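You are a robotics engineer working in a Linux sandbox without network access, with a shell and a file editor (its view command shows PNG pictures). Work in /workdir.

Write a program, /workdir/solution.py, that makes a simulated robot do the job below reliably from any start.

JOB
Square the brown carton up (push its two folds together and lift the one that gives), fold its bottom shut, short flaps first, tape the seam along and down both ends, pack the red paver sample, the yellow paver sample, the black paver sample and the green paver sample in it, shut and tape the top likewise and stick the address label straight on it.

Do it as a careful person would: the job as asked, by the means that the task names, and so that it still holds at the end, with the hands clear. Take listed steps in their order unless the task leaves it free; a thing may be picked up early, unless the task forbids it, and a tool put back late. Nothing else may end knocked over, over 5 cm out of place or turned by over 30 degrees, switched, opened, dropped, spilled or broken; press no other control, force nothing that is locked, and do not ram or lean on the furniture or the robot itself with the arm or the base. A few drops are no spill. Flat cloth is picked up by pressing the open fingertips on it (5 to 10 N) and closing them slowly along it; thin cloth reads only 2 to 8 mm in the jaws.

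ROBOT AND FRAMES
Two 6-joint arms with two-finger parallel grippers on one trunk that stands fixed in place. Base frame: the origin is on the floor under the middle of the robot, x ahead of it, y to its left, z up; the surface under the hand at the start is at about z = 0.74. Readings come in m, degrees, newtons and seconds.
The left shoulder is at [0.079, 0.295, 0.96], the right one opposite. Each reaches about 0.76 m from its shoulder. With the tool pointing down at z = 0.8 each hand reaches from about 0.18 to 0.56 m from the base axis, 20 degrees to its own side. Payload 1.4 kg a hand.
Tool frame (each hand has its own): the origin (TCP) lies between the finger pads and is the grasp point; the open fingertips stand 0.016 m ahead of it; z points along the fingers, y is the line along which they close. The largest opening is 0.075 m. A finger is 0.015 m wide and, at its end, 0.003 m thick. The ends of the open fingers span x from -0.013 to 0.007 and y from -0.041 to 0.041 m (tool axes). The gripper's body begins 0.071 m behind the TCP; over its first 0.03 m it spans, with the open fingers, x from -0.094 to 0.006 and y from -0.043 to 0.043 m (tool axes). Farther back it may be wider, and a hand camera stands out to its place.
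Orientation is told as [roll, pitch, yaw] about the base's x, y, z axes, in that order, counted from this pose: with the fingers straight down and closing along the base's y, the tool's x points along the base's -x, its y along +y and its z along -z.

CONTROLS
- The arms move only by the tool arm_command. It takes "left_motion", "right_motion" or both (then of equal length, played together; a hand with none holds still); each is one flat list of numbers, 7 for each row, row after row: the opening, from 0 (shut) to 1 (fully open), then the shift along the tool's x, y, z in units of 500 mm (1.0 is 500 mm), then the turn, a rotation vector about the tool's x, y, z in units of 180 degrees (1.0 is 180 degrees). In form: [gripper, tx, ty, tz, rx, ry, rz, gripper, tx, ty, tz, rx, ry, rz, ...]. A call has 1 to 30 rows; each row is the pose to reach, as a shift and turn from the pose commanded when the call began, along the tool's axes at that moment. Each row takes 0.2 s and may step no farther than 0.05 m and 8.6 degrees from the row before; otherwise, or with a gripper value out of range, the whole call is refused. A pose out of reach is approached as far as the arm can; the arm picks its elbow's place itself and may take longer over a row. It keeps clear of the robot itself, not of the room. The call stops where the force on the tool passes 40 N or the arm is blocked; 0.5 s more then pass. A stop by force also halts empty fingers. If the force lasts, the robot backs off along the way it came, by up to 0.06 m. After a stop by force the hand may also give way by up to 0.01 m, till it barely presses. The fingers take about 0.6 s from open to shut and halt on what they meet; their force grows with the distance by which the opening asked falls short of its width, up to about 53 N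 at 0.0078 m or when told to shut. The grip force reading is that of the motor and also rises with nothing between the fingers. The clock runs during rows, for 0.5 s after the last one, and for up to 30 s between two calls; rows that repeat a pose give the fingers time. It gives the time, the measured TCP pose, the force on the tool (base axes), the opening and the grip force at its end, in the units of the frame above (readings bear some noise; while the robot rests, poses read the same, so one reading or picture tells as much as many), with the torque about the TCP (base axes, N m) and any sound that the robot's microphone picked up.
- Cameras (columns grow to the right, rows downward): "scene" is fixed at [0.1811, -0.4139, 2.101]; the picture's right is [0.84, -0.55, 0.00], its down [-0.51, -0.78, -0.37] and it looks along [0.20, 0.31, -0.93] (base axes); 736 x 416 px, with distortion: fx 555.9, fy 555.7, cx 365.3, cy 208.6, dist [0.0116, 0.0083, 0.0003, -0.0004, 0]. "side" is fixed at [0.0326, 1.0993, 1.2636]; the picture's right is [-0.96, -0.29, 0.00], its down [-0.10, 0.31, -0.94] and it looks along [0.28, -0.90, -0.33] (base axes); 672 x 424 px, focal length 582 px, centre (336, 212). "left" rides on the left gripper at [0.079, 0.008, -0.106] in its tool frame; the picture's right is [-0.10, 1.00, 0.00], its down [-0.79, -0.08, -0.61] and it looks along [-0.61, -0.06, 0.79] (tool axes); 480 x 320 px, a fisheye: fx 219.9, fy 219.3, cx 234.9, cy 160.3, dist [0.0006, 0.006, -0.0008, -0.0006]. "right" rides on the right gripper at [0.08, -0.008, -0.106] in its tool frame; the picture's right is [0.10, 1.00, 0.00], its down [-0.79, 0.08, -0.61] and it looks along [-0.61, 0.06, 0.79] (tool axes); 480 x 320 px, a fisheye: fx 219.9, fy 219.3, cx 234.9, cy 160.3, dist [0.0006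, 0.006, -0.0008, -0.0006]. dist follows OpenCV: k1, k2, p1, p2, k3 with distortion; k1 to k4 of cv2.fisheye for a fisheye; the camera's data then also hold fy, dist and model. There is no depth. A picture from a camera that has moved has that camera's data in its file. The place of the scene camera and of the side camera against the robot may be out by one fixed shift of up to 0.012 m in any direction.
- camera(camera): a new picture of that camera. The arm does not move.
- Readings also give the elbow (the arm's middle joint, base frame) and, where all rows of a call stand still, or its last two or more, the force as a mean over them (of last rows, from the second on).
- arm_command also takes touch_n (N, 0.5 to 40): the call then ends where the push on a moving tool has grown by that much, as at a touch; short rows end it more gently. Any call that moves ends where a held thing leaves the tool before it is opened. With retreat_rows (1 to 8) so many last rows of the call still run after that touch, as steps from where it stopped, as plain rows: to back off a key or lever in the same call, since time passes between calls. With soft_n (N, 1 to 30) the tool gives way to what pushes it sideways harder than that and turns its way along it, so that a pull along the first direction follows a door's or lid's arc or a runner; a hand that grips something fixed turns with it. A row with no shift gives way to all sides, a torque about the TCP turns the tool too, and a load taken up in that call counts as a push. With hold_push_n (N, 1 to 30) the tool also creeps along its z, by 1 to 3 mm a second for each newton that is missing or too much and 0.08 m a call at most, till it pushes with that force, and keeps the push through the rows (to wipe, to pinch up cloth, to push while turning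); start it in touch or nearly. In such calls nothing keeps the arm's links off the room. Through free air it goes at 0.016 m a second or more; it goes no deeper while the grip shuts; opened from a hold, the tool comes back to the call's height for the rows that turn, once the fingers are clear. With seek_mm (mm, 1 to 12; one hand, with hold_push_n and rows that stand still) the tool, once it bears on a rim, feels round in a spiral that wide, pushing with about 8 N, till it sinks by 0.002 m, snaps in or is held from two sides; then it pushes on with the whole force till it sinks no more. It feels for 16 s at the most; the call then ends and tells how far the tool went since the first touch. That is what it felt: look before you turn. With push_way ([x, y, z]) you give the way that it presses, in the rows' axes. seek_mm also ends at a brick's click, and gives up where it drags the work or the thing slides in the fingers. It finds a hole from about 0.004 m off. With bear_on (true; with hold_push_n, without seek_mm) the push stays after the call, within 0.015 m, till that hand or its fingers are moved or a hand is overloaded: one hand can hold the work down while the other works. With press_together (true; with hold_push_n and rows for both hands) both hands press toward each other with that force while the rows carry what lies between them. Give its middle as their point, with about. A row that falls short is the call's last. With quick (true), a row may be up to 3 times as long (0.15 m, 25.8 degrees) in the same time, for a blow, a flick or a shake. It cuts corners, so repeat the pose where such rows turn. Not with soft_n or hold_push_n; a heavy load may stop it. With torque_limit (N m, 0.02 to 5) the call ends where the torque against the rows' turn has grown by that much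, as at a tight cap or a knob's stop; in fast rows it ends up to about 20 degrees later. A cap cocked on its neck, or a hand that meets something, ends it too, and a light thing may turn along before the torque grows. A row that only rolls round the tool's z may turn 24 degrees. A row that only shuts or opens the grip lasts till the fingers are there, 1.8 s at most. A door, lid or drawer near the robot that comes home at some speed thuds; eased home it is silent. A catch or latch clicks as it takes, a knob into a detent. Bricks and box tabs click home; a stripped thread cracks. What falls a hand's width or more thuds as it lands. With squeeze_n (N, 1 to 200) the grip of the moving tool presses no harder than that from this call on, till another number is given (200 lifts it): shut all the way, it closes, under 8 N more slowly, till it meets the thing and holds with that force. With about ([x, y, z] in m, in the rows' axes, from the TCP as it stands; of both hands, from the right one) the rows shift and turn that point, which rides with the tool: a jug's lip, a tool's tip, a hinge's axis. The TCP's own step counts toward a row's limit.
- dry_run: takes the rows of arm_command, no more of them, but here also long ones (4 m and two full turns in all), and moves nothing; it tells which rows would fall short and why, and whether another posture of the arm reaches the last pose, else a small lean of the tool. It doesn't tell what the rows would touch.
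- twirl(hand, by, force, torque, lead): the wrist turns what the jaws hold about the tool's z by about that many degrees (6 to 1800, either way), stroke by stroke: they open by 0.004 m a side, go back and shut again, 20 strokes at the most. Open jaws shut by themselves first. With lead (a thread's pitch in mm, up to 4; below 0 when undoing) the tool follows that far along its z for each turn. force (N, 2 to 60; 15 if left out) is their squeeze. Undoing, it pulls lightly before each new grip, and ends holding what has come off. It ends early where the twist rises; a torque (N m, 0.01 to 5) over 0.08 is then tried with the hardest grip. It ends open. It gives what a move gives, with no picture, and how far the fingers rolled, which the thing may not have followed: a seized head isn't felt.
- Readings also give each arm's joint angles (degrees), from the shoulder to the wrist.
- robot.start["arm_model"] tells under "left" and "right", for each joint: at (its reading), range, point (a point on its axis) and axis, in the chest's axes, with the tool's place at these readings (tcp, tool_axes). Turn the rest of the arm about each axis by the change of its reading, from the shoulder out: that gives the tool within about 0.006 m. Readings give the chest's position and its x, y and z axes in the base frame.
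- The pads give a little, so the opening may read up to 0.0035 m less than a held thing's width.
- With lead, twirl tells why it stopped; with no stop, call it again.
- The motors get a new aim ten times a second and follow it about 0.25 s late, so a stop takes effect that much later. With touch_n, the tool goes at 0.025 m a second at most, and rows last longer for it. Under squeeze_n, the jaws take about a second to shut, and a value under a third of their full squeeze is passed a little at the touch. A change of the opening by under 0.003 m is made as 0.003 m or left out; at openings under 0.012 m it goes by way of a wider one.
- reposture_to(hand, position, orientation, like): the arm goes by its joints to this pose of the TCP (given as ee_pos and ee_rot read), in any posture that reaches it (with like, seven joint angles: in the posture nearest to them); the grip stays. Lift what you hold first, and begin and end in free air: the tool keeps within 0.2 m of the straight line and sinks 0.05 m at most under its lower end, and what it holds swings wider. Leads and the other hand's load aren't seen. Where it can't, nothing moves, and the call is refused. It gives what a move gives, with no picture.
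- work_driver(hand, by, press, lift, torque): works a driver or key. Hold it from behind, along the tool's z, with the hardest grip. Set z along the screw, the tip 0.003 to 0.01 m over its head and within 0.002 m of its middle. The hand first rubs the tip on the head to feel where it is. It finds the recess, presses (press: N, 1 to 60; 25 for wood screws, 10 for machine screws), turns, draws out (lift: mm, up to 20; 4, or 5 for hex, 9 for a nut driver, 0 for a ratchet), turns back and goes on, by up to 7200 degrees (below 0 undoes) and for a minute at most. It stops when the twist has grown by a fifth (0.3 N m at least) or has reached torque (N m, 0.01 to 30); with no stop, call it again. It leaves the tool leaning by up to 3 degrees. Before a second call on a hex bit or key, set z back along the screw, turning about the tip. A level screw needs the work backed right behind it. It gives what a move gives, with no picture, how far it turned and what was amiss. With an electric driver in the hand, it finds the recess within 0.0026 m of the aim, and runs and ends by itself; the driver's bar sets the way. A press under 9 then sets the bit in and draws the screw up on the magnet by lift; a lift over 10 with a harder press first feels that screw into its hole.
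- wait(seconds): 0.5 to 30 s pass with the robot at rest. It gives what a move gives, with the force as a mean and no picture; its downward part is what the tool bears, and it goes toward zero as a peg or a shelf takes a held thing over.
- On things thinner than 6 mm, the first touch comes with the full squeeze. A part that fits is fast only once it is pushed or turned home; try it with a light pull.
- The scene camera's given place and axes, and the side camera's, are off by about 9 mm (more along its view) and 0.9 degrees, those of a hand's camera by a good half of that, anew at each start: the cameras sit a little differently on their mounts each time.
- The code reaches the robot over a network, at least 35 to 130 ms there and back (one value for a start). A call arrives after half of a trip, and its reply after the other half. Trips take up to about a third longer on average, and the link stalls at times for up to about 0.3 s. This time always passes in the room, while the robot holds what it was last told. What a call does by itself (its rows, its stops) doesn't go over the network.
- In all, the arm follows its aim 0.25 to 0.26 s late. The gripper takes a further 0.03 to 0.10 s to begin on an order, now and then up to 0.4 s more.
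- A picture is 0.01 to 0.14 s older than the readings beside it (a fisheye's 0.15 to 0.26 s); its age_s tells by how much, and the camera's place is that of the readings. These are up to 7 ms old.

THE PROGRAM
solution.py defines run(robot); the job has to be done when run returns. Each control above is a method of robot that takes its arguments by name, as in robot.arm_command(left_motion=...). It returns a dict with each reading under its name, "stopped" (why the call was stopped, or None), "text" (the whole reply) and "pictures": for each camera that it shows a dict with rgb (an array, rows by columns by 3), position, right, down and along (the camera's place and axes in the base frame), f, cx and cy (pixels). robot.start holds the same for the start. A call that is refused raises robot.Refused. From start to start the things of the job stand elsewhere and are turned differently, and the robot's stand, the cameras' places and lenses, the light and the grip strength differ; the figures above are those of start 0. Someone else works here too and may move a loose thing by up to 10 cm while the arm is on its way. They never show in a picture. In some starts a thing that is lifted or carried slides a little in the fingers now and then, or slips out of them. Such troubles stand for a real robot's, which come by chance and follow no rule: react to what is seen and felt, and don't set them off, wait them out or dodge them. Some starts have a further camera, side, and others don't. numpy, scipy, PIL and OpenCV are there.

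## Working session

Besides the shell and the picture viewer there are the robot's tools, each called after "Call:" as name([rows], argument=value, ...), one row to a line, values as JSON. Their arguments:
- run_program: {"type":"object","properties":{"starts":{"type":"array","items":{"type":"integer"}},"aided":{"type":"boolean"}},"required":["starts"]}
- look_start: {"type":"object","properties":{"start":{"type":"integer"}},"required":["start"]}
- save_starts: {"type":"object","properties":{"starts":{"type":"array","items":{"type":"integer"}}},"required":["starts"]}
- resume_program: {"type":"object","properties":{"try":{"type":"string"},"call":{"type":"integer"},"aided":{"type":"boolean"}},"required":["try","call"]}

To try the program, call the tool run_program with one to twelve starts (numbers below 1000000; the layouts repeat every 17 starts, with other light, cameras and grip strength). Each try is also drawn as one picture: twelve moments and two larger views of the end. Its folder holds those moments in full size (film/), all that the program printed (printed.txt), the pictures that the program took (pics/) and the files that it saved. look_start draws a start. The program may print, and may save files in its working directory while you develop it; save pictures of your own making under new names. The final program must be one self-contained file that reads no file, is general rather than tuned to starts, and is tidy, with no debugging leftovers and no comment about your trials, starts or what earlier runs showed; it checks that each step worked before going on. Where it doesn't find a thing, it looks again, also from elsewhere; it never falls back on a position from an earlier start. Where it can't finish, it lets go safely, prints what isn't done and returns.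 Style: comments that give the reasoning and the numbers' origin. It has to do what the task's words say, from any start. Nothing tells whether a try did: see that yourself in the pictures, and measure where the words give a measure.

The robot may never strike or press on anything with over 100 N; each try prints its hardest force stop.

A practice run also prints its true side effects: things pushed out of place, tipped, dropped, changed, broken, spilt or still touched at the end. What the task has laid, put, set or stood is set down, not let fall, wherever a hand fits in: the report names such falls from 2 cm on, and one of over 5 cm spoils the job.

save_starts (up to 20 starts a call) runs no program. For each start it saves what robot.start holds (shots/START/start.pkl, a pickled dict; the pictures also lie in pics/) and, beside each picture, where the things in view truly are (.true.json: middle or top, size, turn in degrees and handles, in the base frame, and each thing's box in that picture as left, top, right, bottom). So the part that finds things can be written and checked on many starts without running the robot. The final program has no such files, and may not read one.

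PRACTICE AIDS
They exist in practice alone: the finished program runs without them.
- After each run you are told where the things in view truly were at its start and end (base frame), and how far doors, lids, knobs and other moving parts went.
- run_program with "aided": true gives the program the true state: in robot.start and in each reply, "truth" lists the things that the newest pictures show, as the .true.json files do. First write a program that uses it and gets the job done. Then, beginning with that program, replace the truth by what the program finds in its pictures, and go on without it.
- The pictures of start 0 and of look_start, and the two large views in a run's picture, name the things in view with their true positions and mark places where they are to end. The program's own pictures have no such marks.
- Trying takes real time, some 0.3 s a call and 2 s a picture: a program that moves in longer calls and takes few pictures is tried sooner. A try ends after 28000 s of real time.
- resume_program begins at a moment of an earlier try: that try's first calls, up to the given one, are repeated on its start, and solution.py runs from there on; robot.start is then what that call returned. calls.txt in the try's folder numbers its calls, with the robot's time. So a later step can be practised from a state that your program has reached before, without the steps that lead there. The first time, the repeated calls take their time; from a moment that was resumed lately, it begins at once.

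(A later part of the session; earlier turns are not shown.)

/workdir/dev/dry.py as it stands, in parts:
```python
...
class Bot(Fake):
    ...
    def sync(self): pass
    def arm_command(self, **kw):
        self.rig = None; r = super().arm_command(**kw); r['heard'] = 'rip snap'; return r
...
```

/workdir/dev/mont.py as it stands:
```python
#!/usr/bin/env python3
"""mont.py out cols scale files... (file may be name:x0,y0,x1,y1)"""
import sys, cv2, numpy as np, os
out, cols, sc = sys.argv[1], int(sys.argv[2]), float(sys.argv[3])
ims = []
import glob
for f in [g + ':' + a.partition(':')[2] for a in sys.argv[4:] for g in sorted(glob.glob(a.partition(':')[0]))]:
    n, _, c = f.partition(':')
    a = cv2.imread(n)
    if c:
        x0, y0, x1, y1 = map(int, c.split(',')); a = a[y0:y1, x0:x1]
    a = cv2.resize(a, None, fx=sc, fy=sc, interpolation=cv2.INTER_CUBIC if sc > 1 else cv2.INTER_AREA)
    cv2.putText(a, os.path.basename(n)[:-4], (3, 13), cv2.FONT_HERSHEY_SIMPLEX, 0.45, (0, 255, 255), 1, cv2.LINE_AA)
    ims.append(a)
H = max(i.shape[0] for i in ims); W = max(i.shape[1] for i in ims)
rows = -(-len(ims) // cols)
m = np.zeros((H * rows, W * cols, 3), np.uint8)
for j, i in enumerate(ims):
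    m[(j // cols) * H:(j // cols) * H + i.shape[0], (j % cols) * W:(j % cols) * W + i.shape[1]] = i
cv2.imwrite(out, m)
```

Call:
run_program(starts=[184,185,186,187,188,189,190,191,192,193])

```text
start 184: the program ran to its end; ended at 335 s after 156 calls; force stops 0; side effects: none; picture: runs/101_start184/film.png
truly, at the start (base frame, m): paver sample middle [0.406, 0.196, 0.757], turned -22.0 degrees; brown carton inside top [0.468, -0.175, 0.818], turned -90.0 degrees; paver sample middle [0.446, 0.024, 0.757], turned 109.0 degrees; paver sample middle [0.675, -0.062, 0.757], turned 4.0 degrees; paver sample middle [0.542, 0.191, 0.757], turned 59.0 degrees; address label middle [0.63, 0.07, 0.815], turned -90.0 degrees; brown carton left bottom flap middle [0.428, -0.14, 0.748], turned to 0.0 degrees (shut 90.0, open 0.0); brown carton front bottom flap middle [0.424, -0.175, 0.742], turned to 0.0 degrees (shut 90.0, open 0.0); brown carton left wall middle [0.51, -0.14, 0.748], turned to 2.0 degrees (shut 90.0, open 0.0); brown carton back bottom flap middle [0.424, -0.325, 0.751], turned to 0.0 degrees (shut 90.0, open 0.0); brown carton right bottom flap middle [0.428, -0.36, 0.744], turned to -0.0 degrees (shut 90.0, open 0.0); brown carton left top flap middle [0.592, -0.14, 0.748], turned to 0.0 degrees (shut 90.0, open 0.0); brown carton back wall middle [0.51, -0.325, 0.751], turned to 178.0 degrees (shut 90.0, open 0.0); brown carton front top flap middle [0.596, -0.175, 0.742], turned to 0.0 degrees (shut 90.0, open 0.0); brown carton right wall middle [0.51, -0.36, 0.744], turned to 2.0 degrees (shut 90.0, open 0.0); brown carton back top flap middle [0.596, -0.325, 0.751], turned to 0.0 degrees (shut 90.0, open 0.0)
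truly, at the end (base frame, m): paver sample middle [0.406, 0.196, 0.757], turned -22.0 degrees; brown carton inside top [0.25, -0.321, 0.822], turned -36.0 degrees; paver sample middle [0.412, 0.298, 0.757], turned 92.0 degrees; paver sample middle [0.575, 0.279, 0.757], turned 57.0 degrees; paver sample middle [0.542, 0.191, 0.757], turned 59.0 degrees; address label middle [0.63, 0.07, 0.815], turned -90.0 degrees; red tape gun middle [0.374, -0.585, 0.772], turned 47.0 degrees; brown carton back bottom flap middle [0.343, -0.444, 0.749], turned to 0.4 degrees (shut 90.0, open 0.0); brown carton front bottom flap middle [0.222, -0.355, 0.746], turned to 0.0 degrees (shut 90.0, open 0.0); brown carton left bottom flap middle [0.196, -0.332, 0.753], turned to 0.0 degrees (shut 90.0, open 0.0); brown carton right bottom flap middle [0.373, -0.462, 0.742], turned to -0.0 degrees (shut 90.0, open 0.0); brown carton back wall middle [0.394, -0.375, 0.749], turned to 178.0 degrees (shut 90.0, open 0.0); brown carton left wall middle [0.245, -0.265, 0.753], turned to 2.0 degrees (shut 90.0, open 0.0); brown carton right wall middle [0.422, -0.395, 0.742], turned to 2.0 degrees (shut 90.0, open 0.0)
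truly, parts that move: brown carton left bottom flap turns from 90 (shut) to 0 (open) degrees: 0 at the start, 0 to 0 on the way, 0 at the end; brown carton front bottom flap turns from 90 (shut) to 0 (open) degrees: 0 at the start, 0 to 0 on the way, 0 at the end; brown carton left wall turns from 90 (shut) to 0 (open) degrees: 2 at the start, 2 to 2 on the way, 2 at the end; brown carton back bottom flap turns from 90 (shut) to 0 (open) degrees: 0 at the start, 0 to 0.4 on the way, 0.4 at the end; brown carton right bottom flap turns from 90 (shut) to 0 (open) degrees: -0 at the start, -0 to -0 on the way, -0 at the end; brown carton left top flap turns from 90 (shut) to 0 (open) degrees: 0 at the start, 0 to 0.5 on the way, 0.4 at the end; brown carton back wall turns from 90 (shut) to 0 (open) degrees: 178 at the start, 178 to 178 on the way, 178 at the end; brown carton front top flap turns from 90 (shut) to 0 (open) degrees: 0 at the start, -0.1 to 0 on the way, -0.1 at the end
Done: look the table over.
Done: make room.
Stopped: cannot find the carton. Not done: square the carton up, stand it bottom up, fold the bottom shut, tape the bottom, turn the carton upright, pack the red paver, pack the yellow paver, pack the black paver, pack the green paver, fold the top shut, tape the top, stick the label on, put the tape gun back.

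start 185: the program ran to its end; ended at 1140 s after 580 calls; force stops 0; side effects: none; picture: runs/101_start185/film.png
truly, at the start (base frame, m): brown carton middle [0.391, -0.217, 0.742], turned -10.0 degrees; paver sample middle [0.422, 0.191, 0.757], turned 123.0 degrees; brown carton inside top [0.383, -0.259, 0.818], turned -10.0 degrees; paver sample middle [0.325, 0.116, 0.757], turned -87.0 degrees; paver sample middle [0.427, 0.004, 0.757], turned 9.0 degrees; paver sample middle [0.327, 0.028, 0.757], turned 153.0 degrees; address label middle [0.555, 0.025, 0.815], turned -66.0 degrees; brown carton left top flap middle [0.371, -0.13, 0.748], turned to 0.0 degrees (shut 90.0, open 0.0); brown carton left wall middle [0.356, -0.211, 0.748], turned to 2.0 degrees (shut 90.0, open 0.0); brown carton front top flap middle [0.406, -0.132, 0.742], turned to 0.0 degrees (shut 90.0, open 0.0); brown carton left bottom flap middle [0.342, -0.292, 0.748], turned to 0.0 degrees (shut 90.0, open 0.0); brown carton front bottom flap middle [0.376, -0.302, 0.742], turned to 0.0 degrees (shut 90.0, open 0.0); brown carton back top flap middle [0.554, -0.159, 0.751], turned to 0.0 degrees (shut 90.0, open 0.0); brown carton back wall middle [0.538, -0.244, 0.751], turned to 178.0 degrees (shut 90.0, open 0.0); brown carton back bottom flap middle [0.523, -0.329, 0.751], turned to 0.0 degrees (shut 90.0, open 0.0); label feeder middle [0.578, 0.036, 0.777], turned -66.0 degrees
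truly, at the end (base frame, m): brown carton middle [0.48, -0.063, 0.79], turned -58.0 degrees; paver sample middle [0.483, -0.136, 0.765], turned 31.0 degrees; brown carton inside top [0.414, -0.103, 0.748], turned -58.0 degrees; paver sample middle [0.414, -0.178, 0.765], turned -151.0 degrees; paver sample middle [0.486, -0.138, 0.8], turned 34.0 degrees; paver sample middle [0.417, -0.184, 0.8], turned -148.0 degrees; address label middle [0.446, -0.092, 0.84], turned -149.0 degrees; red tape gun middle [0.377, -0.484, 0.769], turned 0.0 degrees
truly, parts that move: brown carton left top flap turns from 90 (shut) to 0 (open) degrees: 0 at the start, 0 to 108.5 on the way, 89.9 at the end; brown carton left wall turns from 90 (shut) to 0 (open) degrees: 2 at the start, 2 to 135 on the way, 87.8 at the end; brown carton front top flap turns from 90 (shut) to 0 (open) degrees: 0 at the start, -1.7 to 90.3 on the way, 90.2 at the end; brown carton left bottom flap turns from 90 (shut) to 0 (open) degrees: 0 at the start, -0.2 to 128.8 on the way, 89.7 at the end; brown carton front bottom flap turns from 90 (shut) to 0 (open) degrees: 0 at the start, -0.3 to 90.3 on the way, 90 at the end; brown carton back top flap turns from 90 (shut) to 0 (open) degrees: 0 at the start, -2.2 to 90.3 on the way, 90 at the end; brown carton back wall turns from 90 (shut) to 0 (open) degrees: 178 at the start, 45 to 178 on the way, 92.2 at the end; brown carton back bottom flap turns from 90 (shut) to 0 (open) degrees: 0 at the start, -21.9 to 90.3 on the way, 90 at the end
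Done: look the table over.
Done: make room.
Done: square the carton up.
Done: stand it bottom up.
Done: fold the bottom shut.
Done: tape the bottom.
Done: turn the carton upright.
Done: pack the red paver.
Done: pack the yellow paver.
Done: pack the black paver.
Done: pack the green paver.
Done: fold the top shut.
Done: tape the top.
Done: stick the label on.
Done: put the tape gun back.

start 186: the program ran to its end; ended at 1106 s after 557 calls; force stops 0; side effects: none; picture: runs/101_start186/film.png
truly, at the start (base frame, m): paver sample middle [0.301, -0.005, 0.757], turned -38.0 degrees; brown carton inside top [0.452, -0.169, 0.818], turned -121.0 degrees; paver sample middle [0.319, 0.214, 0.757], turned 101.0 degrees; paver sample middle [0.422, 0.014, 0.757], turned 20.0 degrees; paver sample middle [0.412, 0.211, 0.757], turned 171.0 degrees; address label middle [0.563, 0.047, 0.815], turned -116.0 degrees; brown carton front bottom flap middle [0.414, -0.146, 0.742], turned to 0.0 degrees (shut 90.0, open 0.0); brown carton left bottom flap middle [0.435, -0.118, 0.748], turned to 0.0 degrees (shut 90.0, open 0.0); brown carton back bottom flap middle [0.337, -0.275, 0.751], turned to 0.0 degrees (shut 90.0, open 0.0); brown carton right bottom flap middle [0.322, -0.307, 0.744], turned to -0.0 degrees (shut 90.0, open 0.0); brown carton left wall middle [0.506, -0.16, 0.748], turned to 2.0 degrees (shut 90.0, open 0.0); brown carton back wall middle [0.411, -0.319, 0.751], turned to 178.0 degrees (shut 90.0, open 0.0); brown carton right wall middle [0.393, -0.35, 0.744], turned to 2.0 degrees (shut 90.0, open 0.0); label feeder middle [0.587, 0.036, 0.777], turned -116.0 degrees; brown carton left top flap middle [0.577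, -0.203, 0.748], turned to 0.0 degrees (shut 90.0, open 0.0); brown carton front top flap middle [0.562, -0.235, 0.742], turned to 0.0 degrees (shut 90.0, open 0.0)
truly, at the end (base frame, m): brown carton middle [0.484, -0.071, 0.79], turned -53.0 degrees; paver sample middle [0.497, -0.145, 0.765], turned 39.0 degrees; brown carton inside top [0.422, -0.118, 0.748], turned -53.0 degrees; paver sample middle [0.43, -0.194, 0.765], turned 38.0 degrees; paver sample middle [0.495, -0.143, 0.8], turned 39.0 degrees; paver sample middle [0.43, -0.195, 0.8], turned -142.0 degrees; address label middle [0.442, -0.105, 0.84], turned -144.0 degrees; red tape gun middle [0.491, -0.521, 0.769], turned 30.0 degrees
truly, parts that move: brown carton front bottom flap turns from 90 (shut) to 0 (open) degrees: 0 at the start, -0.7 to 90.3 on the way, 90 at the end; brown carton left bottom flap turns from 90 (shut) to 0 (open) degrees: 0 at the start, -0.4 to 128 on the way, 89.7 at the end; brown carton back bottom flap turns from 90 (shut) to 0 (open) degrees: 0 at the start, -20.2 to 90.3 on the way, 90 at the end; brown carton right bottom flap turns from 90 (shut) to 0 (open) degrees: -0 at the start, -0 to 115.6 on the way, 89.7 at the end; brown carton left wall turns from 90 (shut) to 0 (open) degrees: 2 at the start, 2 to 135 on the way, 87.9 at the end; brown carton back wall turns from 90 (shut) to 0 (open) degrees: 178 at the start, 45 to 178 on the way, 92.1 at the end; brown carton right wall turns from 90 (shut) to 0 (open) degrees: 2 at the start, 2 to 135 on the way, 87.9 at the end; brown carton left top flap turns from 90 (shut) to 0 (open) degrees: 0 at the start, 0 to 113.2 on the way, 90 at the end
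Done: look the table over.
Done: make room.
Done: square the carton up.
Done: stand it bottom up.
Done: fold the bottom shut.
Done: tape the bottom.
Done: turn the carton upright.
Done: pack the red paver.
Done: pack the yellow paver.
Done: pack the black paver.
Done: pack the green paver.
Done: fold the top shut.
Done: tape the top.
Done: stick the label on.
Done: put the tape gun back.

start 187: the program ran to its end; ended at 995 s after 509 calls; force stops 0; side effects: none; picture: runs/101_start187/film.png
truly, at the start (base frame, m): paver sample middle [0.324, 0.241, 0.757], turned -135.0 degrees; brown carton inside top [0.481, -0.087, 0.818], turned -109.0 degrees; paver sample middle [0.338, -0.013, 0.757], turned 6.0 degrees; paver sample middle [0.487, 0.12, 0.757], turned -85.0 degrees; paver sample middle [0.443, 0.233, 0.757], turned 75.0 degrees; address label middle [0.58, 0.12, 0.815], turned -90.0 degrees; brown carton front bottom flap middle [0.439, -0.073, 0.742], turned to 0.0 degrees (shut 90.0, open 0.0); brown carton back bottom flap middle [0.392, -0.215, 0.751], turned to 0.0 degrees (shut 90.0, open 0.0); brown carton left bottom flap middle [0.454, -0.041, 0.748], turned to 0.0 degrees (shut 90.0, open 0.0); brown carton right bottom flap middle [0.384, -0.25, 0.744], turned to -0.0 degrees (shut 90.0, open 0.0); brown carton back wall middle [0.473, -0.243, 0.751], turned to 178.0 degrees (shut 90.0, open 0.0); brown carton left wall middle [0.532, -0.068, 0.748], turned to 2.0 degrees (shut 90.0, open 0.0); brown carton right wall middle [0.462, -0.276, 0.744], turned to 2.0 degrees (shut 90.0, open 0.0); label feeder middle [0.606, 0.12, 0.777], turned -90.0 degrees; brown carton front top flap middle [0.603, -0.128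, 0.742], turned to 0.0 degrees (shut 90.0, open 0.0); brown carton left top flap middle [0.611, -0.094, 0.748], turned to 0.0 degrees (shut 90.0, open 0.0)
truly, at the end (base frame, m): brown carton middle [0.468, -0.074, 0.79], turned -59.0 degrees; paver sample middle [0.474, -0.146, 0.765], turned -146.0 degrees; brown carton inside top [0.403, -0.114, 0.748], turned -59.0 degrees; paver sample middle [0.401, -0.189, 0.765], turned 29.0 degrees; paver sample middle [0.472, -0.154, 0.8], turned -147.0 degrees; paver sample middle [0.4, -0.19, 0.8], turned 32.0 degrees; address label middle [0.429, -0.098, 0.84], turned -149.0 degrees; red tape gun middle [0.486, -0.532, 0.769], turned 8.0 degrees
truly, parts that move: brown carton front bottom flap turns from 90 (shut) to 0 (open) degrees: 0 at the start, -0.5 to 90.3 on the way, 90 at the end; brown carton back bottom flap turns from 90 (shut) to 0 (open) degrees: 0 at the start, -21.3 to 90.3 on the way, 90 at the end; brown carton left bottom flap turns from 90 (shut) to 0 (open) degrees: 0 at the start, -1 to 118.8 on the way, 89.7 at the end; brown carton right bottom flap turns from 90 (shut) to 0 (open) degrees: -0 at the start, -0 to 117.1 on the way, 89.7 at the end; brown carton back wall turns from 90 (shut) to 0 (open) degrees: 178 at the start, 45 to 178 on the way, 92.6 at the end; brown carton left wall turns from 90 (shut) to 0 (open) degrees: 2 at the start, 2 to 135 on the way, 87.4 at the end; brown carton right wall turns from 90 (shut) to 0 (open) degrees: 2 at the start, 2 to 135 on the way, 87.4 at the end; brown carton front top flap turns from 90 (shut) to 0 (open) degrees: 0 at the start, -2.9 to 90.3 on the way, 90.2 at the end
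Done: look the table over.
Done: make room.
Done: square the carton up.
Done: stand it bottom up.
Done: fold the bottom shut.
Done: tape the bottom.
Done: turn the carton upright.
Done: pack the red paver.
Done: pack the yellow paver.
Done: pack the black paver.
Done: pack the green paver.
Done: fold the top shut.
Done: tape the top.
Done: stick the label on.
Done: put the tape gun back.

start 188: the program ran to its end; ended at 1072 s after 524 calls; force stops 0; side effects: none; picture: runs/101_start188/film.png
truly, at the start (base frame, m): brown carton middle [0.46, -0.175, 0.742], turned -90.0 degrees; paver sample middle [0.415, 0.079, 0.757], turned 72.0 degrees; brown carton inside top [0.418, -0.175, 0.818], turned -90.0 degrees; paver sample middle [0.339, 0.185, 0.757], turned -156.0 degrees; paver sample middle [0.434, 0.185, 0.757], turned 142.0 degrees; paver sample middle [0.539, 0.182, 0.757], turned -102.0 degrees; address label middle [0.58, 0.07, 0.815], turned -90.0 degrees; brown carton left bottom flap middle [0.378, -0.14, 0.748], turned to 0.0 degrees (shut 90.0, open 0.0); brown carton front bottom flap middle [0.374, -0.175, 0.742], turned to 0.0 degrees (shut 90.0, open 0.0); brown carton left wall middle [0.46, -0.14, 0.748], turned to 2.0 degrees (shut 90.0, open 0.0); brown carton back bottom flap middle [0.374, -0.325, 0.751], turned to 0.0 degrees (shut 90.0, open 0.0); brown carton left top flap middle [0.542, -0.14, 0.748], turned to 0.0 degrees (shut 90.0, open 0.0); brown carton front top flap middle [0.546, -0.175, 0.742], turned to 0.0 degrees (shut 90.0, open 0.0); brown carton right bottom flap middle [0.378, -0.36, 0.744], turned to -0.0 degrees (shut 90.0, open 0.0); brown carton back wall middle [0.46, -0.325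, 0.751], turned to 178.0 degrees (shut 90.0, open 0.0); brown carton right wall middle [0.46, -0.36, 0.744], turned to 2.0 degrees (shut 90.0, open 0.0)
truly, at the end (base frame, m): brown carton middle [0.484, -0.065, 0.79], turned -54.0 degrees; paver sample middle [0.493, -0.136, 0.765], turned 37.0 degrees; brown carton inside top [0.422, -0.11, 0.748], turned -54.0 degrees; paver sample middle [0.429, -0.189, 0.765], turned -145.0 degrees; paver sample middle [0.493, -0.135, 0.8], turned 37.0 degrees; paver sample middle [0.428, -0.19, 0.8], turned -143.0 degrees; address label middle [0.452, -0.095, 0.84], turned -143.0 degrees
truly, parts that move: brown carton left bottom flap turns from 90 (shut) to 0 (open) degrees: 0 at the start, -0.5 to 122.4 on the way, 89.7 at the end; brown carton front bottom flap turns from 90 (shut) to 0 (open) degrees: 0 at the start, -0.9 to 90.3 on the way, 90 at the end; brown carton left wall turns from 90 (shut) to 0 (open) degrees: 2 at the start, 2 to 135 on the way, 87.7 at the end; brown carton back bottom flap turns from 90 (shut) to 0 (open) degrees: 0 at the start, -20.1 to 90.3 on the way, 90 at the end; brown carton left top flap turns from 90 (shut) to 0 (open) degrees: 0 at the start, 0 to 108.9 on the way, 90 at the end; brown carton front top flap turns from 90 (shut) to 0 (open) degrees: 0 at the start, -4.1 to 90.3 on the way, 90.3 at the end; brown carton right bottom flap turns from 90 (shut) to 0 (open) degrees: -0 at the start, -0 to 115 on the way, 89.7 at the end; brown carton back wall turns from 90 (shut) to 0 (open) degrees: 178 at the start, 45 to 178 on the way, 92.3 at the end
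Done: look the table over.
Done: make room.
Done: square the carton up.
Done: stand it bottom up.
Done: fold the bottom shut.
Done: tape the bottom.
Done: turn the carton upright.
Done: pack the red paver.
Done: pack the yellow paver.
Done: pack the black paver.
Done: pack the green paver.
Done: fold the top shut.
Done: tape the top.
Done: stick the label on.
Done: put the tape gun back.

start 189: the program ran to its end; ended at 1018 s after 526 calls; force stops 0; side effects: none; picture: runs/101_start189/film.png
truly, at the start (base frame, m): brown carton middle [0.395, -0.164, 0.742], turned -66.0 degrees; paver sample middle [0.368, 0.21, 0.757], turned 87.0 degrees; brown carton inside top [0.357, -0.181, 0.818], turned -66.0 degrees; paver sample middle [0.356, 0.071, 0.757], turned -89.0 degrees; paver sample middle [0.614, -0.033, 0.757], turned 124.0 degrees; paver sample middle [0.486, 0.204, 0.757], turned 22.0 degrees; address label middle [0.583, 0.218, 0.815], turned -95.0 degrees; brown carton back bottom flap middle [0.378, -0.336, 0.751], turned to 0.0 degrees (shut 90.0, open 0.0); brown carton right bottom flap middle [0.396, -0.366, 0.744], turned to -0.0 degrees (shut 90.0, open 0.0); brown carton back wall middle [0.457, -0.3, 0.751], turned to 178.0 degrees (shut 90.0, open 0.0); brown carton right wall middle [0.471, -0.333, 0.744], turned to 2.0 degrees (shut 90.0, open 0.0); red tape gun middle [0.517, -0.472, 0.769], turned -3.0 degrees; brown carton front bottom flap middle [0.317, -0.199, 0.742], turned to 0.0 degrees (shut 90.0, open 0.0); brown carton left bottom flap middle [0.306, -0.165, 0.748], turned to 0.0 degrees (shut 90.0, open 0.0); brown carton back top flap middle [0.535, -0.265, 0.751], turned to 0.0 degrees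 (shut 90.0, open 0.0); brown carton left wall middle [0.381, -0.132, 0.748], turned to 2.0 degrees (shut 90.0, open 0.0)
truly, at the end (base frame, m): brown carton middle [0.478, -0.077, 0.79], turned -56.0 degrees; paver sample middle [0.485, -0.153, 0.765], turned 34.0 degrees; brown carton inside top [0.414, -0.119, 0.748], turned -56.0 degrees; paver sample middle [0.418, -0.2, 0.765], turned -147.0 degrees; paver sample middle [0.486, -0.148, 0.8], turned 32.0 degrees; paver sample middle [0.419, -0.194, 0.8], turned 33.0 degrees; address label middle [0.441, -0.109, 0.84], turned -147.0 degrees
truly, parts that move: brown carton back bottom flap turns from 90 (shut) to 0 (open) degrees: 0 at the start, -20.8 to 90.3 on the way, 90 at the end; brown carton right bottom flap turns from 90 (shut) to 0 (open) degrees: -0 at the start, -0 to 118.1 on the way, 89.7 at the end; brown carton back wall turns from 90 (shut) to 0 (open) degrees: 178 at the start, 45 to 178 on the way, 92.6 at the end; brown carton right wall turns from 90 (shut) to 0 (open) degrees: 2 at the start, 2 to 135 on the way, 87.4 at the end; brown carton front bottom flap turns from 90 (shut) to 0 (open) degrees: 0 at the start, -1 to 90.3 on the way, 90 at the end; brown carton left bottom flap turns from 90 (shut) to 0 (open) degrees: 0 at the start, -0.6 to 128.2 on the way, 89.7 at the end; brown carton back top flap turns from 90 (shut) to 0 (open) degrees: 0 at the start, -2.1 to 90.3 on the way, 90.1 at the end; brown carton left wall turns from 90 (shut) to 0 (open) degrees: 2 at the start, 2 to 135 on the way, 87.4 at the end
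Done: look the table over.
Done: make room.
Done: square the carton up.
Done: stand it bottom up.
Done: fold the bottom shut.
Done: tape the bottom.
Done: turn the carton upright.
Done: pack the red paver.
Done: pack the yellow paver.
Done: pack the black paver.
Done: pack the green paver.
Done: fold the top shut.
Done: tape the top.
Done: stick the label on.
Done: put the tape gun back.

start 190: the program ran to its end; ended at 1093 s after 529 calls; force stops 0; side effects: none; picture: runs/101_start190/film.png
truly, at the start (base frame, m): brown carton middle [0.377, -0.113, 0.742], turned -6.0 degrees; paver sample middle [0.397, 0.194, 0.757], turned -162.0 degrees; brown carton inside top [0.373, -0.155, 0.818], turned -6.0 degrees; paver sample middle [0.285, 0.099, 0.757], turned -66.0 degrees; paver sample middle [0.301, 0.272, 0.757], turned 157.0 degrees; paver sample middle [0.383, 0.074, 0.757], turned 174.0 degrees; address label middle [0.532, 0.138, 0.815], turned -114.0 degrees; brown carton left wall middle [0.342, -0.109, 0.748], turned to 2.0 degrees (shut 90.0, open 0.0); brown carton left bottom flap middle [0.334, -0.191, 0.748], turned to 0.0 degrees (shut 90.0, open 0.0); brown carton left top flap middle [0.351, -0.027, 0.748], turned to 0.0 degrees (shut 90.0, open 0.0); brown carton front bottom flap middle [0.369, -0.199, 0.742], turned to 0.0 degrees (shut 90.0, open 0.0); brown carton front top flap middle [0.386, -0.027, 0.742], turned to 0.0 degrees (shut 90.0, open 0.0); label feeder middle [0.556, 0.127, 0.777], turned -114.0 degrees; brown carton back wall middle [0.527, -0.128, 0.751], turned to 178.0 degrees (shut 90.0, open 0.0); brown carton back bottom flap middle [0.518, -0.214, 0.751], turned to 0.0 degrees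 (shut 90.0, open 0.0); brown carton back top flap middle [0.535, -0.042, 0.751], turned to 0.0 degrees (shut 90.0, open 0.0)
truly, at the end (base frame, m): brown carton middle [0.48, -0.071, 0.79], turned -58.0 degrees; paver sample middle [0.481, -0.143, 0.765], turned -146.0 degrees; brown carton inside top [0.415, -0.111, 0.748], turned -58.0 degrees; paver sample middle [0.409, -0.181, 0.764], turned -148.0 degrees; paver sample middle [0.484, -0.141, 0.8], turned 30.0 degrees; paver sample middle [0.416, -0.185, 0.8], turned -149.0 degrees; address label middle [0.443, -0.099, 0.84], turned -148.0 degrees; red tape gun middle [0.439, -0.51, 0.769], turned 12.0 degrees
truly, parts that move: brown carton left wall turns from 90 (shut) to 0 (open) degrees: 2 at the start, 2 to 135 on the way, 87.4 at the end; brown carton left bottom flap turns from 90 (shut) to 0 (open) degrees: 0 at the start, -0.2 to 120.8 on the way, 89.7 at the end; brown carton left top flap turns from 90 (shut) to 0 (open) degrees: 0 at the start, 0 to 109.4 on the way, 90 at the end; brown carton front bottom flap turns from 90 (shut) to 0 (open) degrees: 0 at the start, -0.4 to 90.3 on the way, 90 at the end; brown carton front top flap turns from 90 (shut) to 0 (open) degrees: 0 at the start, -3.4 to 90.3 on the way, 90.3 at the end; brown carton back wall turns from 90 (shut) to 0 (open) degrees: 178 at the start, 45 to 178 on the way, 92.6 at the end; brown carton back bottom flap turns from 90 (shut) to 0 (open) degrees: 0 at the start, -21.2 to 90.3 on the way, 90 at the end; brown carton back top flap turns from 90 (shut) to 0 (open) degrees: 0 at the start, -1.6 to 90.3 on the way, 90 at the end
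Done: look the table over.
Done: make room.
Done: square the carton up.
Done: stand it bottom up.
Done: fold the bottom shut.
Done: tape the bottom.
Done: turn the carton upright.
Done: pack the red paver.
Done: pack the yellow paver.
Done: pack the black paver.
Done: pack the green paver.
Done: fold the top shut.
Done: tape the top.
Done: stick the label on.
Done: put the tape gun back.

start 191: the program ran to its end; ended at 1005 s after 529 calls; force stops 0; side effects: none; picture: runs/101_start191/film.png
truly, at the start (base frame, m): brown carton middle [0.415, -0.075, 0.742], turned -67.0 degrees; paver sample middle [0.292, 0.127, 0.757], turned 121.0 degrees; brown carton inside top [0.377, -0.092, 0.818], turned -67.0 degrees; paver sample middle [0.317, 0.256, 0.757], turned -134.0 degrees; paver sample middle [0.411, 0.125, 0.757], turned -91.0 degrees; paver sample middle [0.436, 0.194, 0.757], turned -84.0 degrees; address label middle [0.579, 0.165, 0.815], turned -64.0 degrees; brown carton left bottom flap middle [0.326, -0.076, 0.748], turned to 0.0 degrees (shut 90.0, open 0.0); brown carton front bottom flap middle [0.336, -0.109, 0.742], turned to 0.0 degrees (shut 90.0, open 0.0); brown carton left wall middle [0.401, -0.043, 0.748], turned to 2.0 degrees (shut 90.0, open 0.0); label feeder middle [0.602, 0.176, 0.777], turned -64.0 degrees; brown carton back bottom flap middle [0.395, -0.247, 0.751], turned to 0.0 degrees (shut 90.0, open 0.0); brown carton left top flap middle [0.477, -0.01, 0.748], turned to 0.0 degrees (shut 90.0, open 0.0); brown carton front top flap middle [0.494, -0.041, 0.742], turned to 0.0 degrees (shut 90.0, open 0.0); brown carton back wall middle [0.475, -0.213, 0.751], turned to 178.0 degrees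 (shut 90.0, open 0.0); brown carton right bottom flap middle [0.413, -0.278, 0.744], turned to -0.0 degrees (shut 90.0, open 0.0)
truly, at the end (base frame, m): brown carton middle [0.48, -0.063, 0.79], turned -58.0 degrees; paver sample middle [0.482, -0.134, 0.765], turned 33.0 degrees; brown carton inside top [0.416, -0.104, 0.748], turned -58.0 degrees; paver sample middle [0.419, -0.186, 0.765], turned -146.0 degrees; paver sample middle [0.487, -0.136, 0.8], turned -145.0 degrees; paver sample middle [0.419, -0.184, 0.8], turned -149.0 degrees; address label middle [0.445, -0.097, 0.84], turned -149.0 degrees
truly, parts that move: brown carton left bottom flap turns from 90 (shut) to 0 (open) degrees: 0 at the start, -0.8 to 121.2 on the way, 89.7 at the end; brown carton front bottom flap turns from 90 (shut) to 0 (open) degrees: 0 at the start, -0.8 to 90.3 on the way, 90 at the end; brown carton left wall turns from 90 (shut) to 0 (open) degrees: 2 at the start, 2 to 135 on the way, 87.4 at the end; brown carton back bottom flap turns from 90 (shut) to 0 (open) degrees: 0 at the start, -21.4 to 90.3 on the way, 90 at the end; brown carton left top flap turns from 90 (shut) to 0 (open) degrees: 0 at the start, 0 to 109.7 on the way, 90 at the end; brown carton front top flap turns from 90 (shut) to 0 (open) degrees: 0 at the start, -3.7 to 90.3 on the way, 90.3 at the end; brown carton back wall turns from 90 (shut) to 0 (open) degrees: 178 at the start, 45 to 178 on the way, 92.6 at the end; brown carton right bottom flap turns from 90 (shut) to 0 (open) degrees: -0 at the start, -0 to 115.3 on the way, 89.7 at the end
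Done: look the table over.
Done: make room.
Done: square the carton up.
Done: stand it bottom up.
Done: fold the bottom shut.
Done: tape the bottom.
Done: turn the carton upright.
Done: pack the red paver.
Done: pack the yellow paver.
Done: pack the black paver.
Done: pack the green paver.
Done: fold the top shut.
Done: tape the top.
Done: stick the label on.
Done: put the tape gun back.

start 192: the program ran to its end; ended at 1048 s after 533 calls; force stops 1, the hardest at 40 N; side effects: none; picture: runs/101_start192/film.png
truly, at the start (base frame, m): brown carton middle [0.495, -0.102, 0.742], turned -78.0 degrees; paver sample middle [0.373, 0.096, 0.757], turned -90.0 degrees; brown carton inside top [0.454, -0.111, 0.818], turned -78.0 degrees; paver sample middle [0.248, 0.319, 0.757], turned 38.0 degrees; paver sample middle [0.344, 0.204, 0.757], turned 92.0 degrees; paver sample middle [0.242, 0.015, 0.757], turned -154.0 degrees; address label middle [0.475, 0.232, 0.815], turned -101.0 degrees; label feeder middle [0.5, 0.227, 0.777], turned -101.0 degrees; brown carton left bottom flap middle [0.407, -0.085, 0.748], turned to 0.0 degrees (shut 90.0, open 0.0); brown carton front bottom flap middle [0.411, -0.12, 0.742], turned to 0.1 degrees (shut 90.0, open 0.0); brown carton left wall middle [0.488, -0.067, 0.748], turned to 2.0 degrees (shut 90.0, open 0.0); brown carton back bottom flap middle [0.443, -0.266, 0.751], turned to 0.0 degrees (shut 90.0, open 0.0); brown carton left top flap middle [0.568, -0.05, 0.748], turned to 0.0 degrees (shut 90.0, open 0.0); brown carton front top flap middle [0.58, -0.083, 0.742], turned to 0.0 degrees (shut 90.0, open 0.0); brown carton back wall middle [0.527, -0.248, 0.751], turned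 to 178.0 degrees (shut 90.0, open 0.0)
truly, at the end (base frame, m): brown carton middle [0.471, -0.065, 0.79], turned -56.0 degrees; paver sample middle [0.478, -0.14, 0.765], turned -144.0 degrees; brown carton inside top [0.407, -0.108, 0.748], turned -56.0 degrees; paver sample middle [0.407, -0.18, 0.765], turned 32.0 degrees; paver sample middle [0.479, -0.135, 0.8], turned 29.0 degrees; paver sample middle [0.408, -0.183, 0.8], turned -146.0 degrees; address label middle [0.438, -0.098, 0.84], turned -146.0 degrees; red tape gun middle [0.427, -0.441, 0.769], turned -4.0 degrees
truly, parts that move: brown carton left bottom flap turns from 90 (shut) to 0 (open) degrees: 0 at the start, -1.2 to 124.4 on the way, 89.7 at the end; brown carton front bottom flap turns from 90 (shut) to 0 (open) degrees: 0.1 at the start, -0.8 to 90.3 on the way, 90 at the end; brown carton left wall turns from 90 (shut) to 0 (open) degrees: 2 at the start, 2 to 135 on the way, 87.4 at the end; brown carton back bottom flap turns from 90 (shut) to 0 (open) degrees: 0 at the start, -21.4 to 90.3 on the way, 90 at the end; brown carton left top flap turns from 90 (shut) to 0 (open) degrees: 0 at the start, 0 to 108.4 on the way, 90 at the end; brown carton front top flap turns from 90 (shut) to 0 (open) degrees: 0 at the start, -3.4 to 90.3 on the way, 90.3 at the end; brown carton back wall turns from 90 (shut) to 0 (open) degrees: 178 at the start, 45 to 178 on the way, 92.6 at the end; brown carton right top flap turns from 90 (shut) to 0 (open) degrees: -0 at the start, -0 to 101.8 on the way, 90 at the end
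Done: look the table over.
Done: make room.
Done: square the carton up.
Done: stand it bottom up.
Done: fold the bottom shut.
Done: tape the bottom.
Done: turn the carton upright.
Done: pack the red paver.
Done: pack the yellow paver.
Done: pack the black paver.
Done: pack the green paver.
Done: fold the top shut.
Done: tape the top.
Done: stick the label on.
Done: put the tape gun back.

start 193: the program ran to its end; ended at 1040 s after 519 calls; force stops 0; side effects: none; picture: runs/101_start193/film.png
truly, at the start (base frame, m): brown carton middle [0.504, -0.159, 0.742], turned -110.0 degrees; paver sample middle [0.539, 0.231, 0.757], turned 59.0 degrees; brown carton inside top [0.464, -0.145, 0.818], turned -110.0 degrees; paver sample middle [0.411, 0.154, 0.757], turned -96.0 degrees; paver sample middle [0.396, 0.244, 0.757], turned 97.0 degrees; paver sample middle [0.548, 0.123, 0.757], turned 46.0 degrees; address label middle [0.693, 0.14, 0.815], turned -77.0 degrees; brown carton left bottom flap middle [0.439, -0.098, 0.748], turned to 0.0 degrees (shut 90.0, open 0.0); brown carton front bottom flap middle [0.423, -0.129, 0.742], turned to 0.0 degrees (shut 90.0, open 0.0); brown carton back bottom flap middle [0.371, -0.27, 0.751], turned to 0.0 degrees (shut 90.0, open 0.0); brown carton left wall middle [0.516, -0.126, 0.748], turned to 2.0 degrees (shut 90.0, open 0.0); brown carton right bottom flap middle [0.362, -0.304, 0.744], turned to -0.0 degrees (shut 90.0, open 0.0); brown carton back wall middle [0.452, -0.3, 0.751], turned to 178.0 degrees (shut 90.0, open 0.0); brown carton left top flap middle [0.593, -0.155, 0.748], turned to 0.0 degrees (shut 90.0, open 0.0); brown carton front top flap middle [0.585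, -0.189, 0.742], turned to 0.0 degrees (shut 90.0, open 0.0); brown carton back top flap middle [0.533, -0.33, 0.751], turned to 0.0 degrees (shut 90.0, open 0.0)
truly, at the end (base frame, m): brown carton middle [0.491, -0.067, 0.79], turned -57.0 degrees; paver sample middle [0.497, -0.14, 0.765], turned 34.0 degrees; brown carton inside top [0.427, -0.109, 0.748], turned -57.0 degrees; paver sample middle [0.43, -0.187, 0.765], turned -147.0 degrees; paver sample middle [0.5, -0.146, 0.8], turned 37.0 degrees; paver sample middle [0.43, -0.191, 0.8], turned 34.0 degrees; address label middle [0.454, -0.096, 0.84], turned -147.0 degrees
truly, parts that move: brown carton left bottom flap turns from 90 (shut) to 0 (open) degrees: 0 at the start, -0.8 to 127.8 on the way, 89.7 at the end; brown carton front bottom flap turns from 90 (shut) to 0 (open) degrees: 0 at the start, -0.9 to 90.3 on the way, 90 at the end; brown carton back bottom flap turns from 90 (shut) to 0 (open) degrees: 0 at the start, -15.4 to 90.3 on the way, 90 at the end; brown carton left wall turns from 90 (shut) to 0 (open) degrees: 2 at the start, 2 to 135 on the way, 88.3 at the end; brown carton right bottom flap turns from 90 (shut) to 0 (open) degrees: -0 at the start, -0 to 115.1 on the way, 89.7 at the end; brown carton back wall turns from 90 (shut) to 0 (open) degrees: 178 at the start, 45 to 178 on the way, 91.7 at the end; brown carton left top flap turns from 90 (shut) to 0 (open) degrees: 0 at the start, 0 to 117 on the way, 89.9 at the end; brown carton front top flap turns from 90 (shut) to 0 (open) degrees: 0 at the start, -3.7 to 90.3 on the way, 90.3 at the end
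Done: look the table over.
Done: make room.
Done: square the carton up.
Done: stand it bottom up.
Done: fold the bottom shut.
Done: tape the bottom.
Done: turn the carton upright.
Done: pack the red paver.
Done: pack the yellow paver.
Done: pack the black paver.
Done: pack the green paver.
Done: fold the top shut.
Done: tape the top.
Done: stick the label on.
Done: put the tape gun back.
```

```bash
cd /workdir; python - <<'EOF'
import cv2, glob, numpy as np
out=[]
for s in range(185,194):
    n=sorted(glob.glob(f'runs/101_start{s}/film/*.png'))[-1]
    im=cv2.imread(n)
    b,g,r=[im[...,i].astype(float)+1 for i in range(3)]
    m=((r/g>1.15)&(r/g<1.5)&(g/b>1.25)&(r>70)).astype(np.uint8)
    m=cv2.morphologyEx(m,cv2.MORPH_CLOSE,np.ones((7,7)))
    k,lab,st,c=cv2.connectedComponentsWithStats(m)
    i=1+np.argmax(st[1:,4]); x,y=c[i].astype(int)
    p=cv2.copyMakeBorder(im,100,100,100,100,cv2.BORDER_CONSTANT)[y+35:y+165,x+20:x+180]
    p=cv2.resize(p,None,fx=3,fy=3,interpolation=cv2.INTER_CUBIC); cv2.putText(p,str(s),(4,20),0,0.7,(0,255,255),2); out.append(p)
cv2.imwrite('v/a.png',np.vstack([np.hstack(out[i:i+3]) for i in (0,3,6)]))
EOF
ls runs/101_start184/pics | grep -v json | tail -40 | tr '\n' ' '; sed -n 100,156p runs/101_start184/calls.txt | tr '\n' ';' | sed 's/arm_command/A/g'; python dev/mont.py v/b.png 4 0.6 "runs/101_start184/pics/1[2-9][0-9]_scene.png"
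```

```text
036_left.png 037_right.png 040_scene.png 043_scene.png 044_left.png 046_scene.png 047_left.png 065_scene.png 066_left.png 076_scene.png 077_scene.png 084_scene.png 085_scene.png 092_scene.png 093_scene.png 094_scene.png 097_scene.png 098_left.png 115_scene.png 116_left.png 119_scene.png 120_right.png 137_scene.png 138_right.png 139_scene.png 143_scene.png 146_scene.png 149_scene.png 150_left.png 153_scene.png 154_right.png 157_scene.png 158_left.png 161_scene.png 162_right.png 165_scene.png 166_left.png 169_scene.png 170_right.png 172_scene.png 100 203.2 s A;101 204.6 s A;102 206.0 s A;103 207.8 s A;104 209.2 s A;105 210.5 s A;106 212.1 s A;107 214.1 s A;108 217.8 s A;109 219.2 s A;110 220.5 s A;111 222.9 s A;112 224.3 s A;113 226.1 s A;114 226.2 s camera;115 226.3 s camera;116 226.4 s camera;117 260.6 s A;118 266.1 s A;119 266.2 s camera;120 273.3 s A;121 278.9 s A;122 278.9 s camera;123 284.8 s A;124 287.8 s A;125 287.9 s camera;126 288.0 s camera;127 291.1 s A;128 294.1 s A;129 294.2 s camera;130 294.3 s camera;131 297.4 s A;132 301.6 s A;133 301.6 s camera;134 301.7 s camera;135 306.0 s A;136 310.2 s A;137 310.3 s camera;138 310.4 s camera;139 314.7 s A;140 316.9 s A;141 317.0 s camera;142 317.1 s camera;143 319.4 s A;144 321.6 s A;145 321.6 s camera;146 321.7 s camera;147 324.0 s A;148 324.1 s camera;149 325.4 s A;150 326.8 s A;151 328.3 s A;152 329.7 s A;153 330.9 s A;154 332.3 s A;155 333.8 s A;156 335.2 s A;
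```

View /workdir/v/a.png

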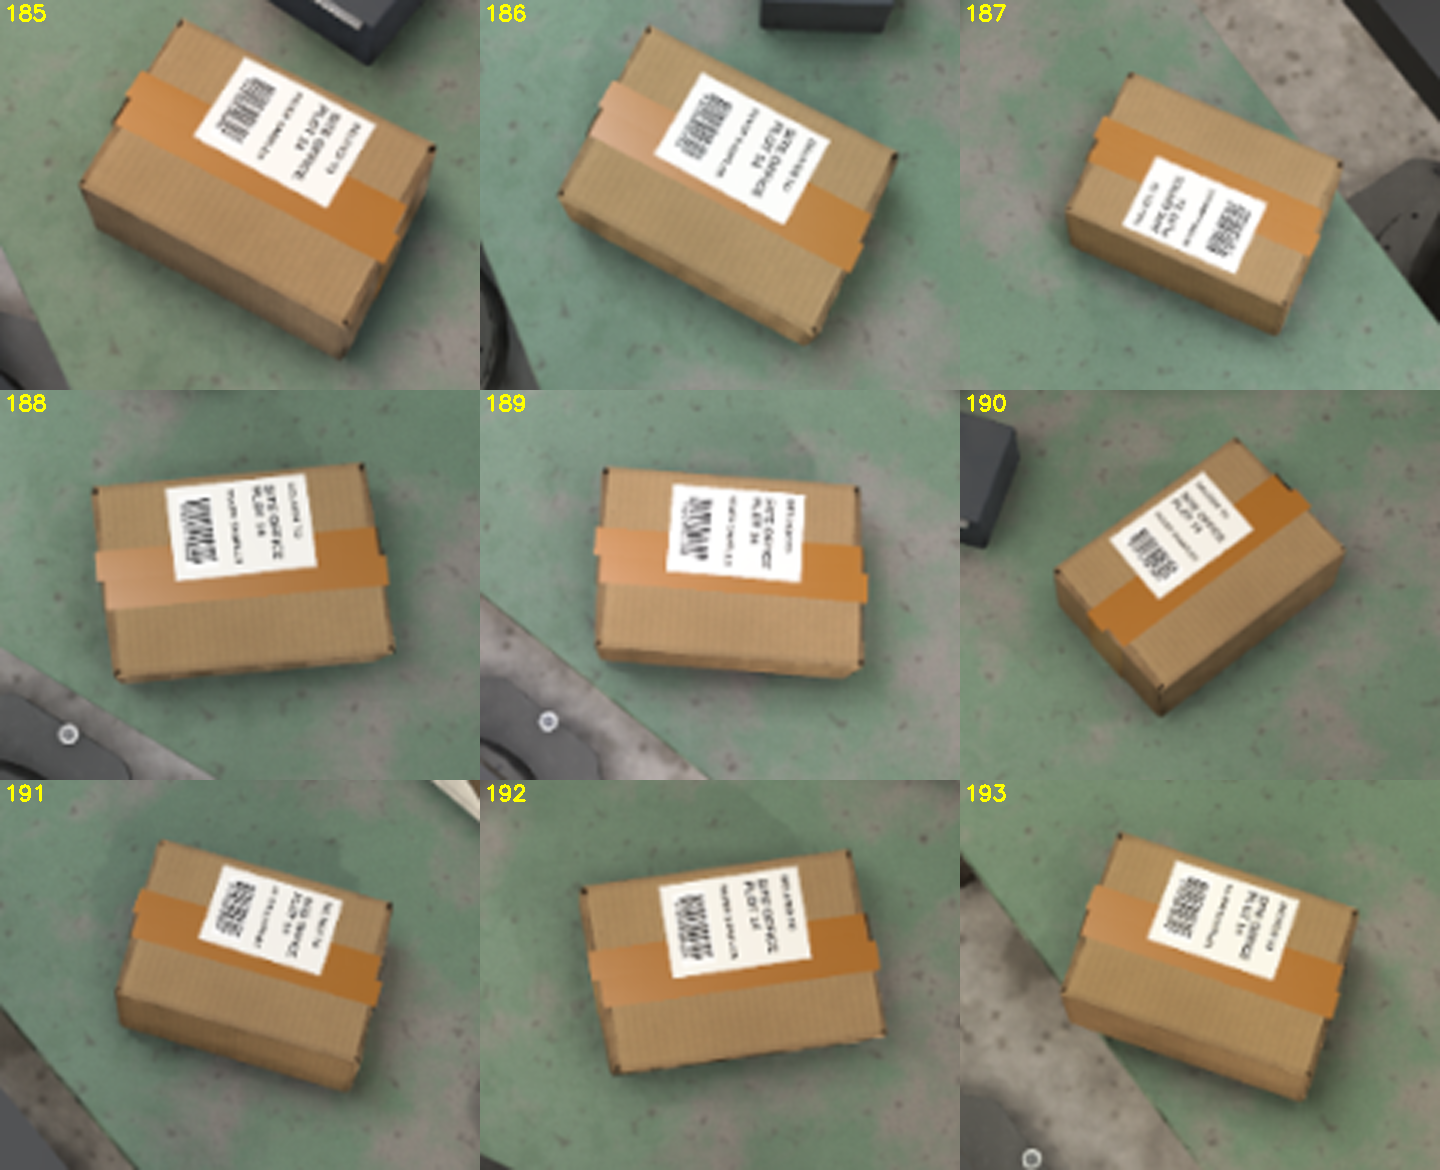

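View /workdir/v/b.png

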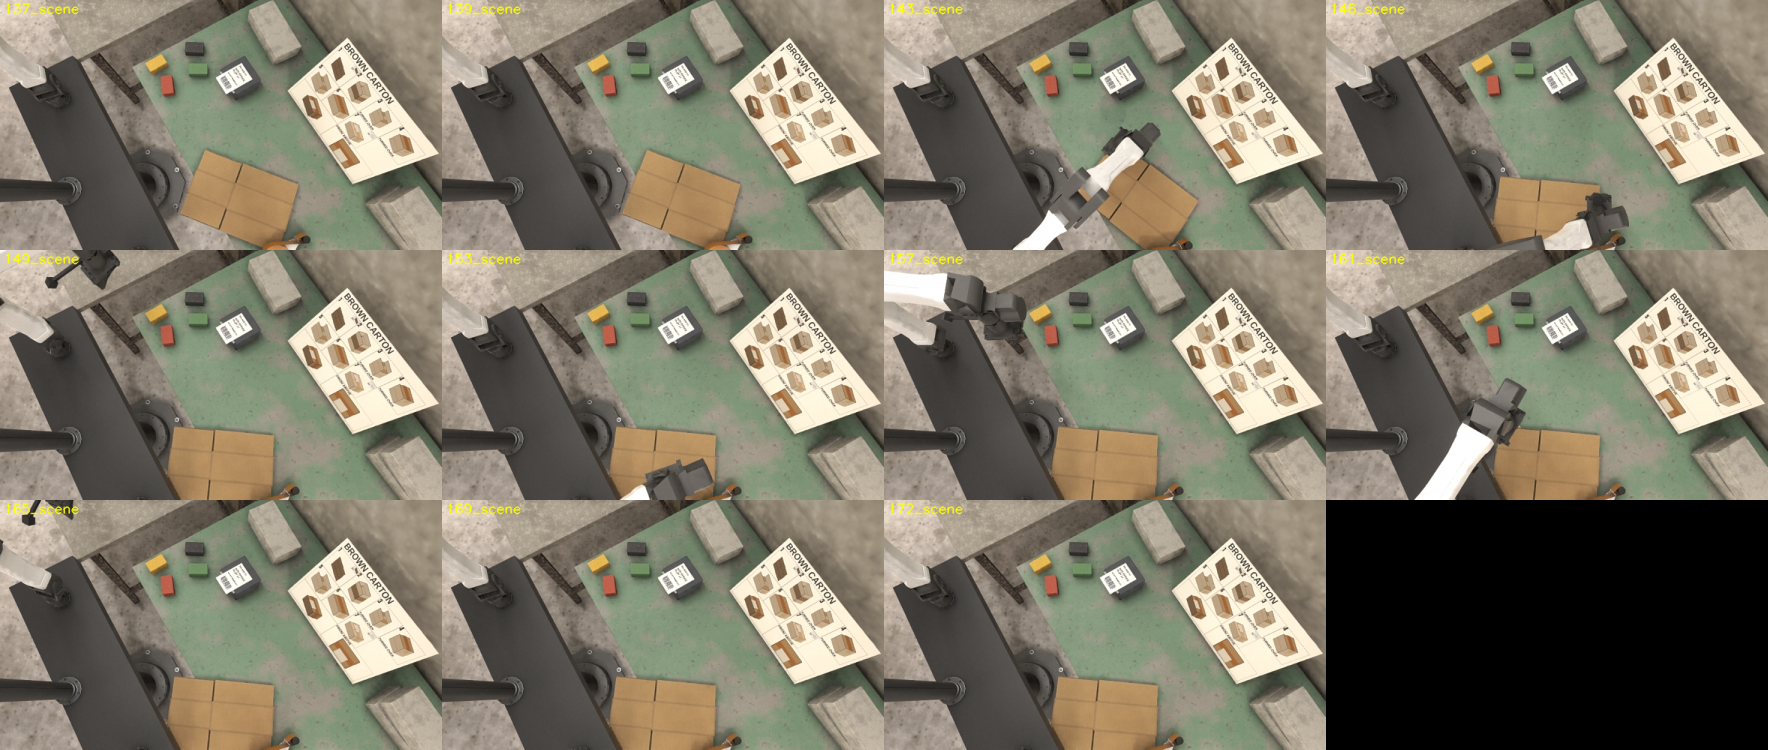

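Call:
save_starts(starts=[184])

```text
shots/184: start.pkl, pics/000_scene.true.json, pics/000_right.true.json, pics/000_left.true.json, pics/000_side.true.json
```

```bash
cd /workdir && cmp solution.py dev/sol_v5.py && echo same && python3 -m py_compile solution.py && echo compiles && wc -l solution.py && grep -nE "open\(|pickle|truth|imwrite|\.save\(|np\.load" solution.py | head; ls -d */ | head -30
```

```text
same
compiles
2392 solution.py
__pycache__/
dev/
pics/
runs/
shots/
start0/
v/
```

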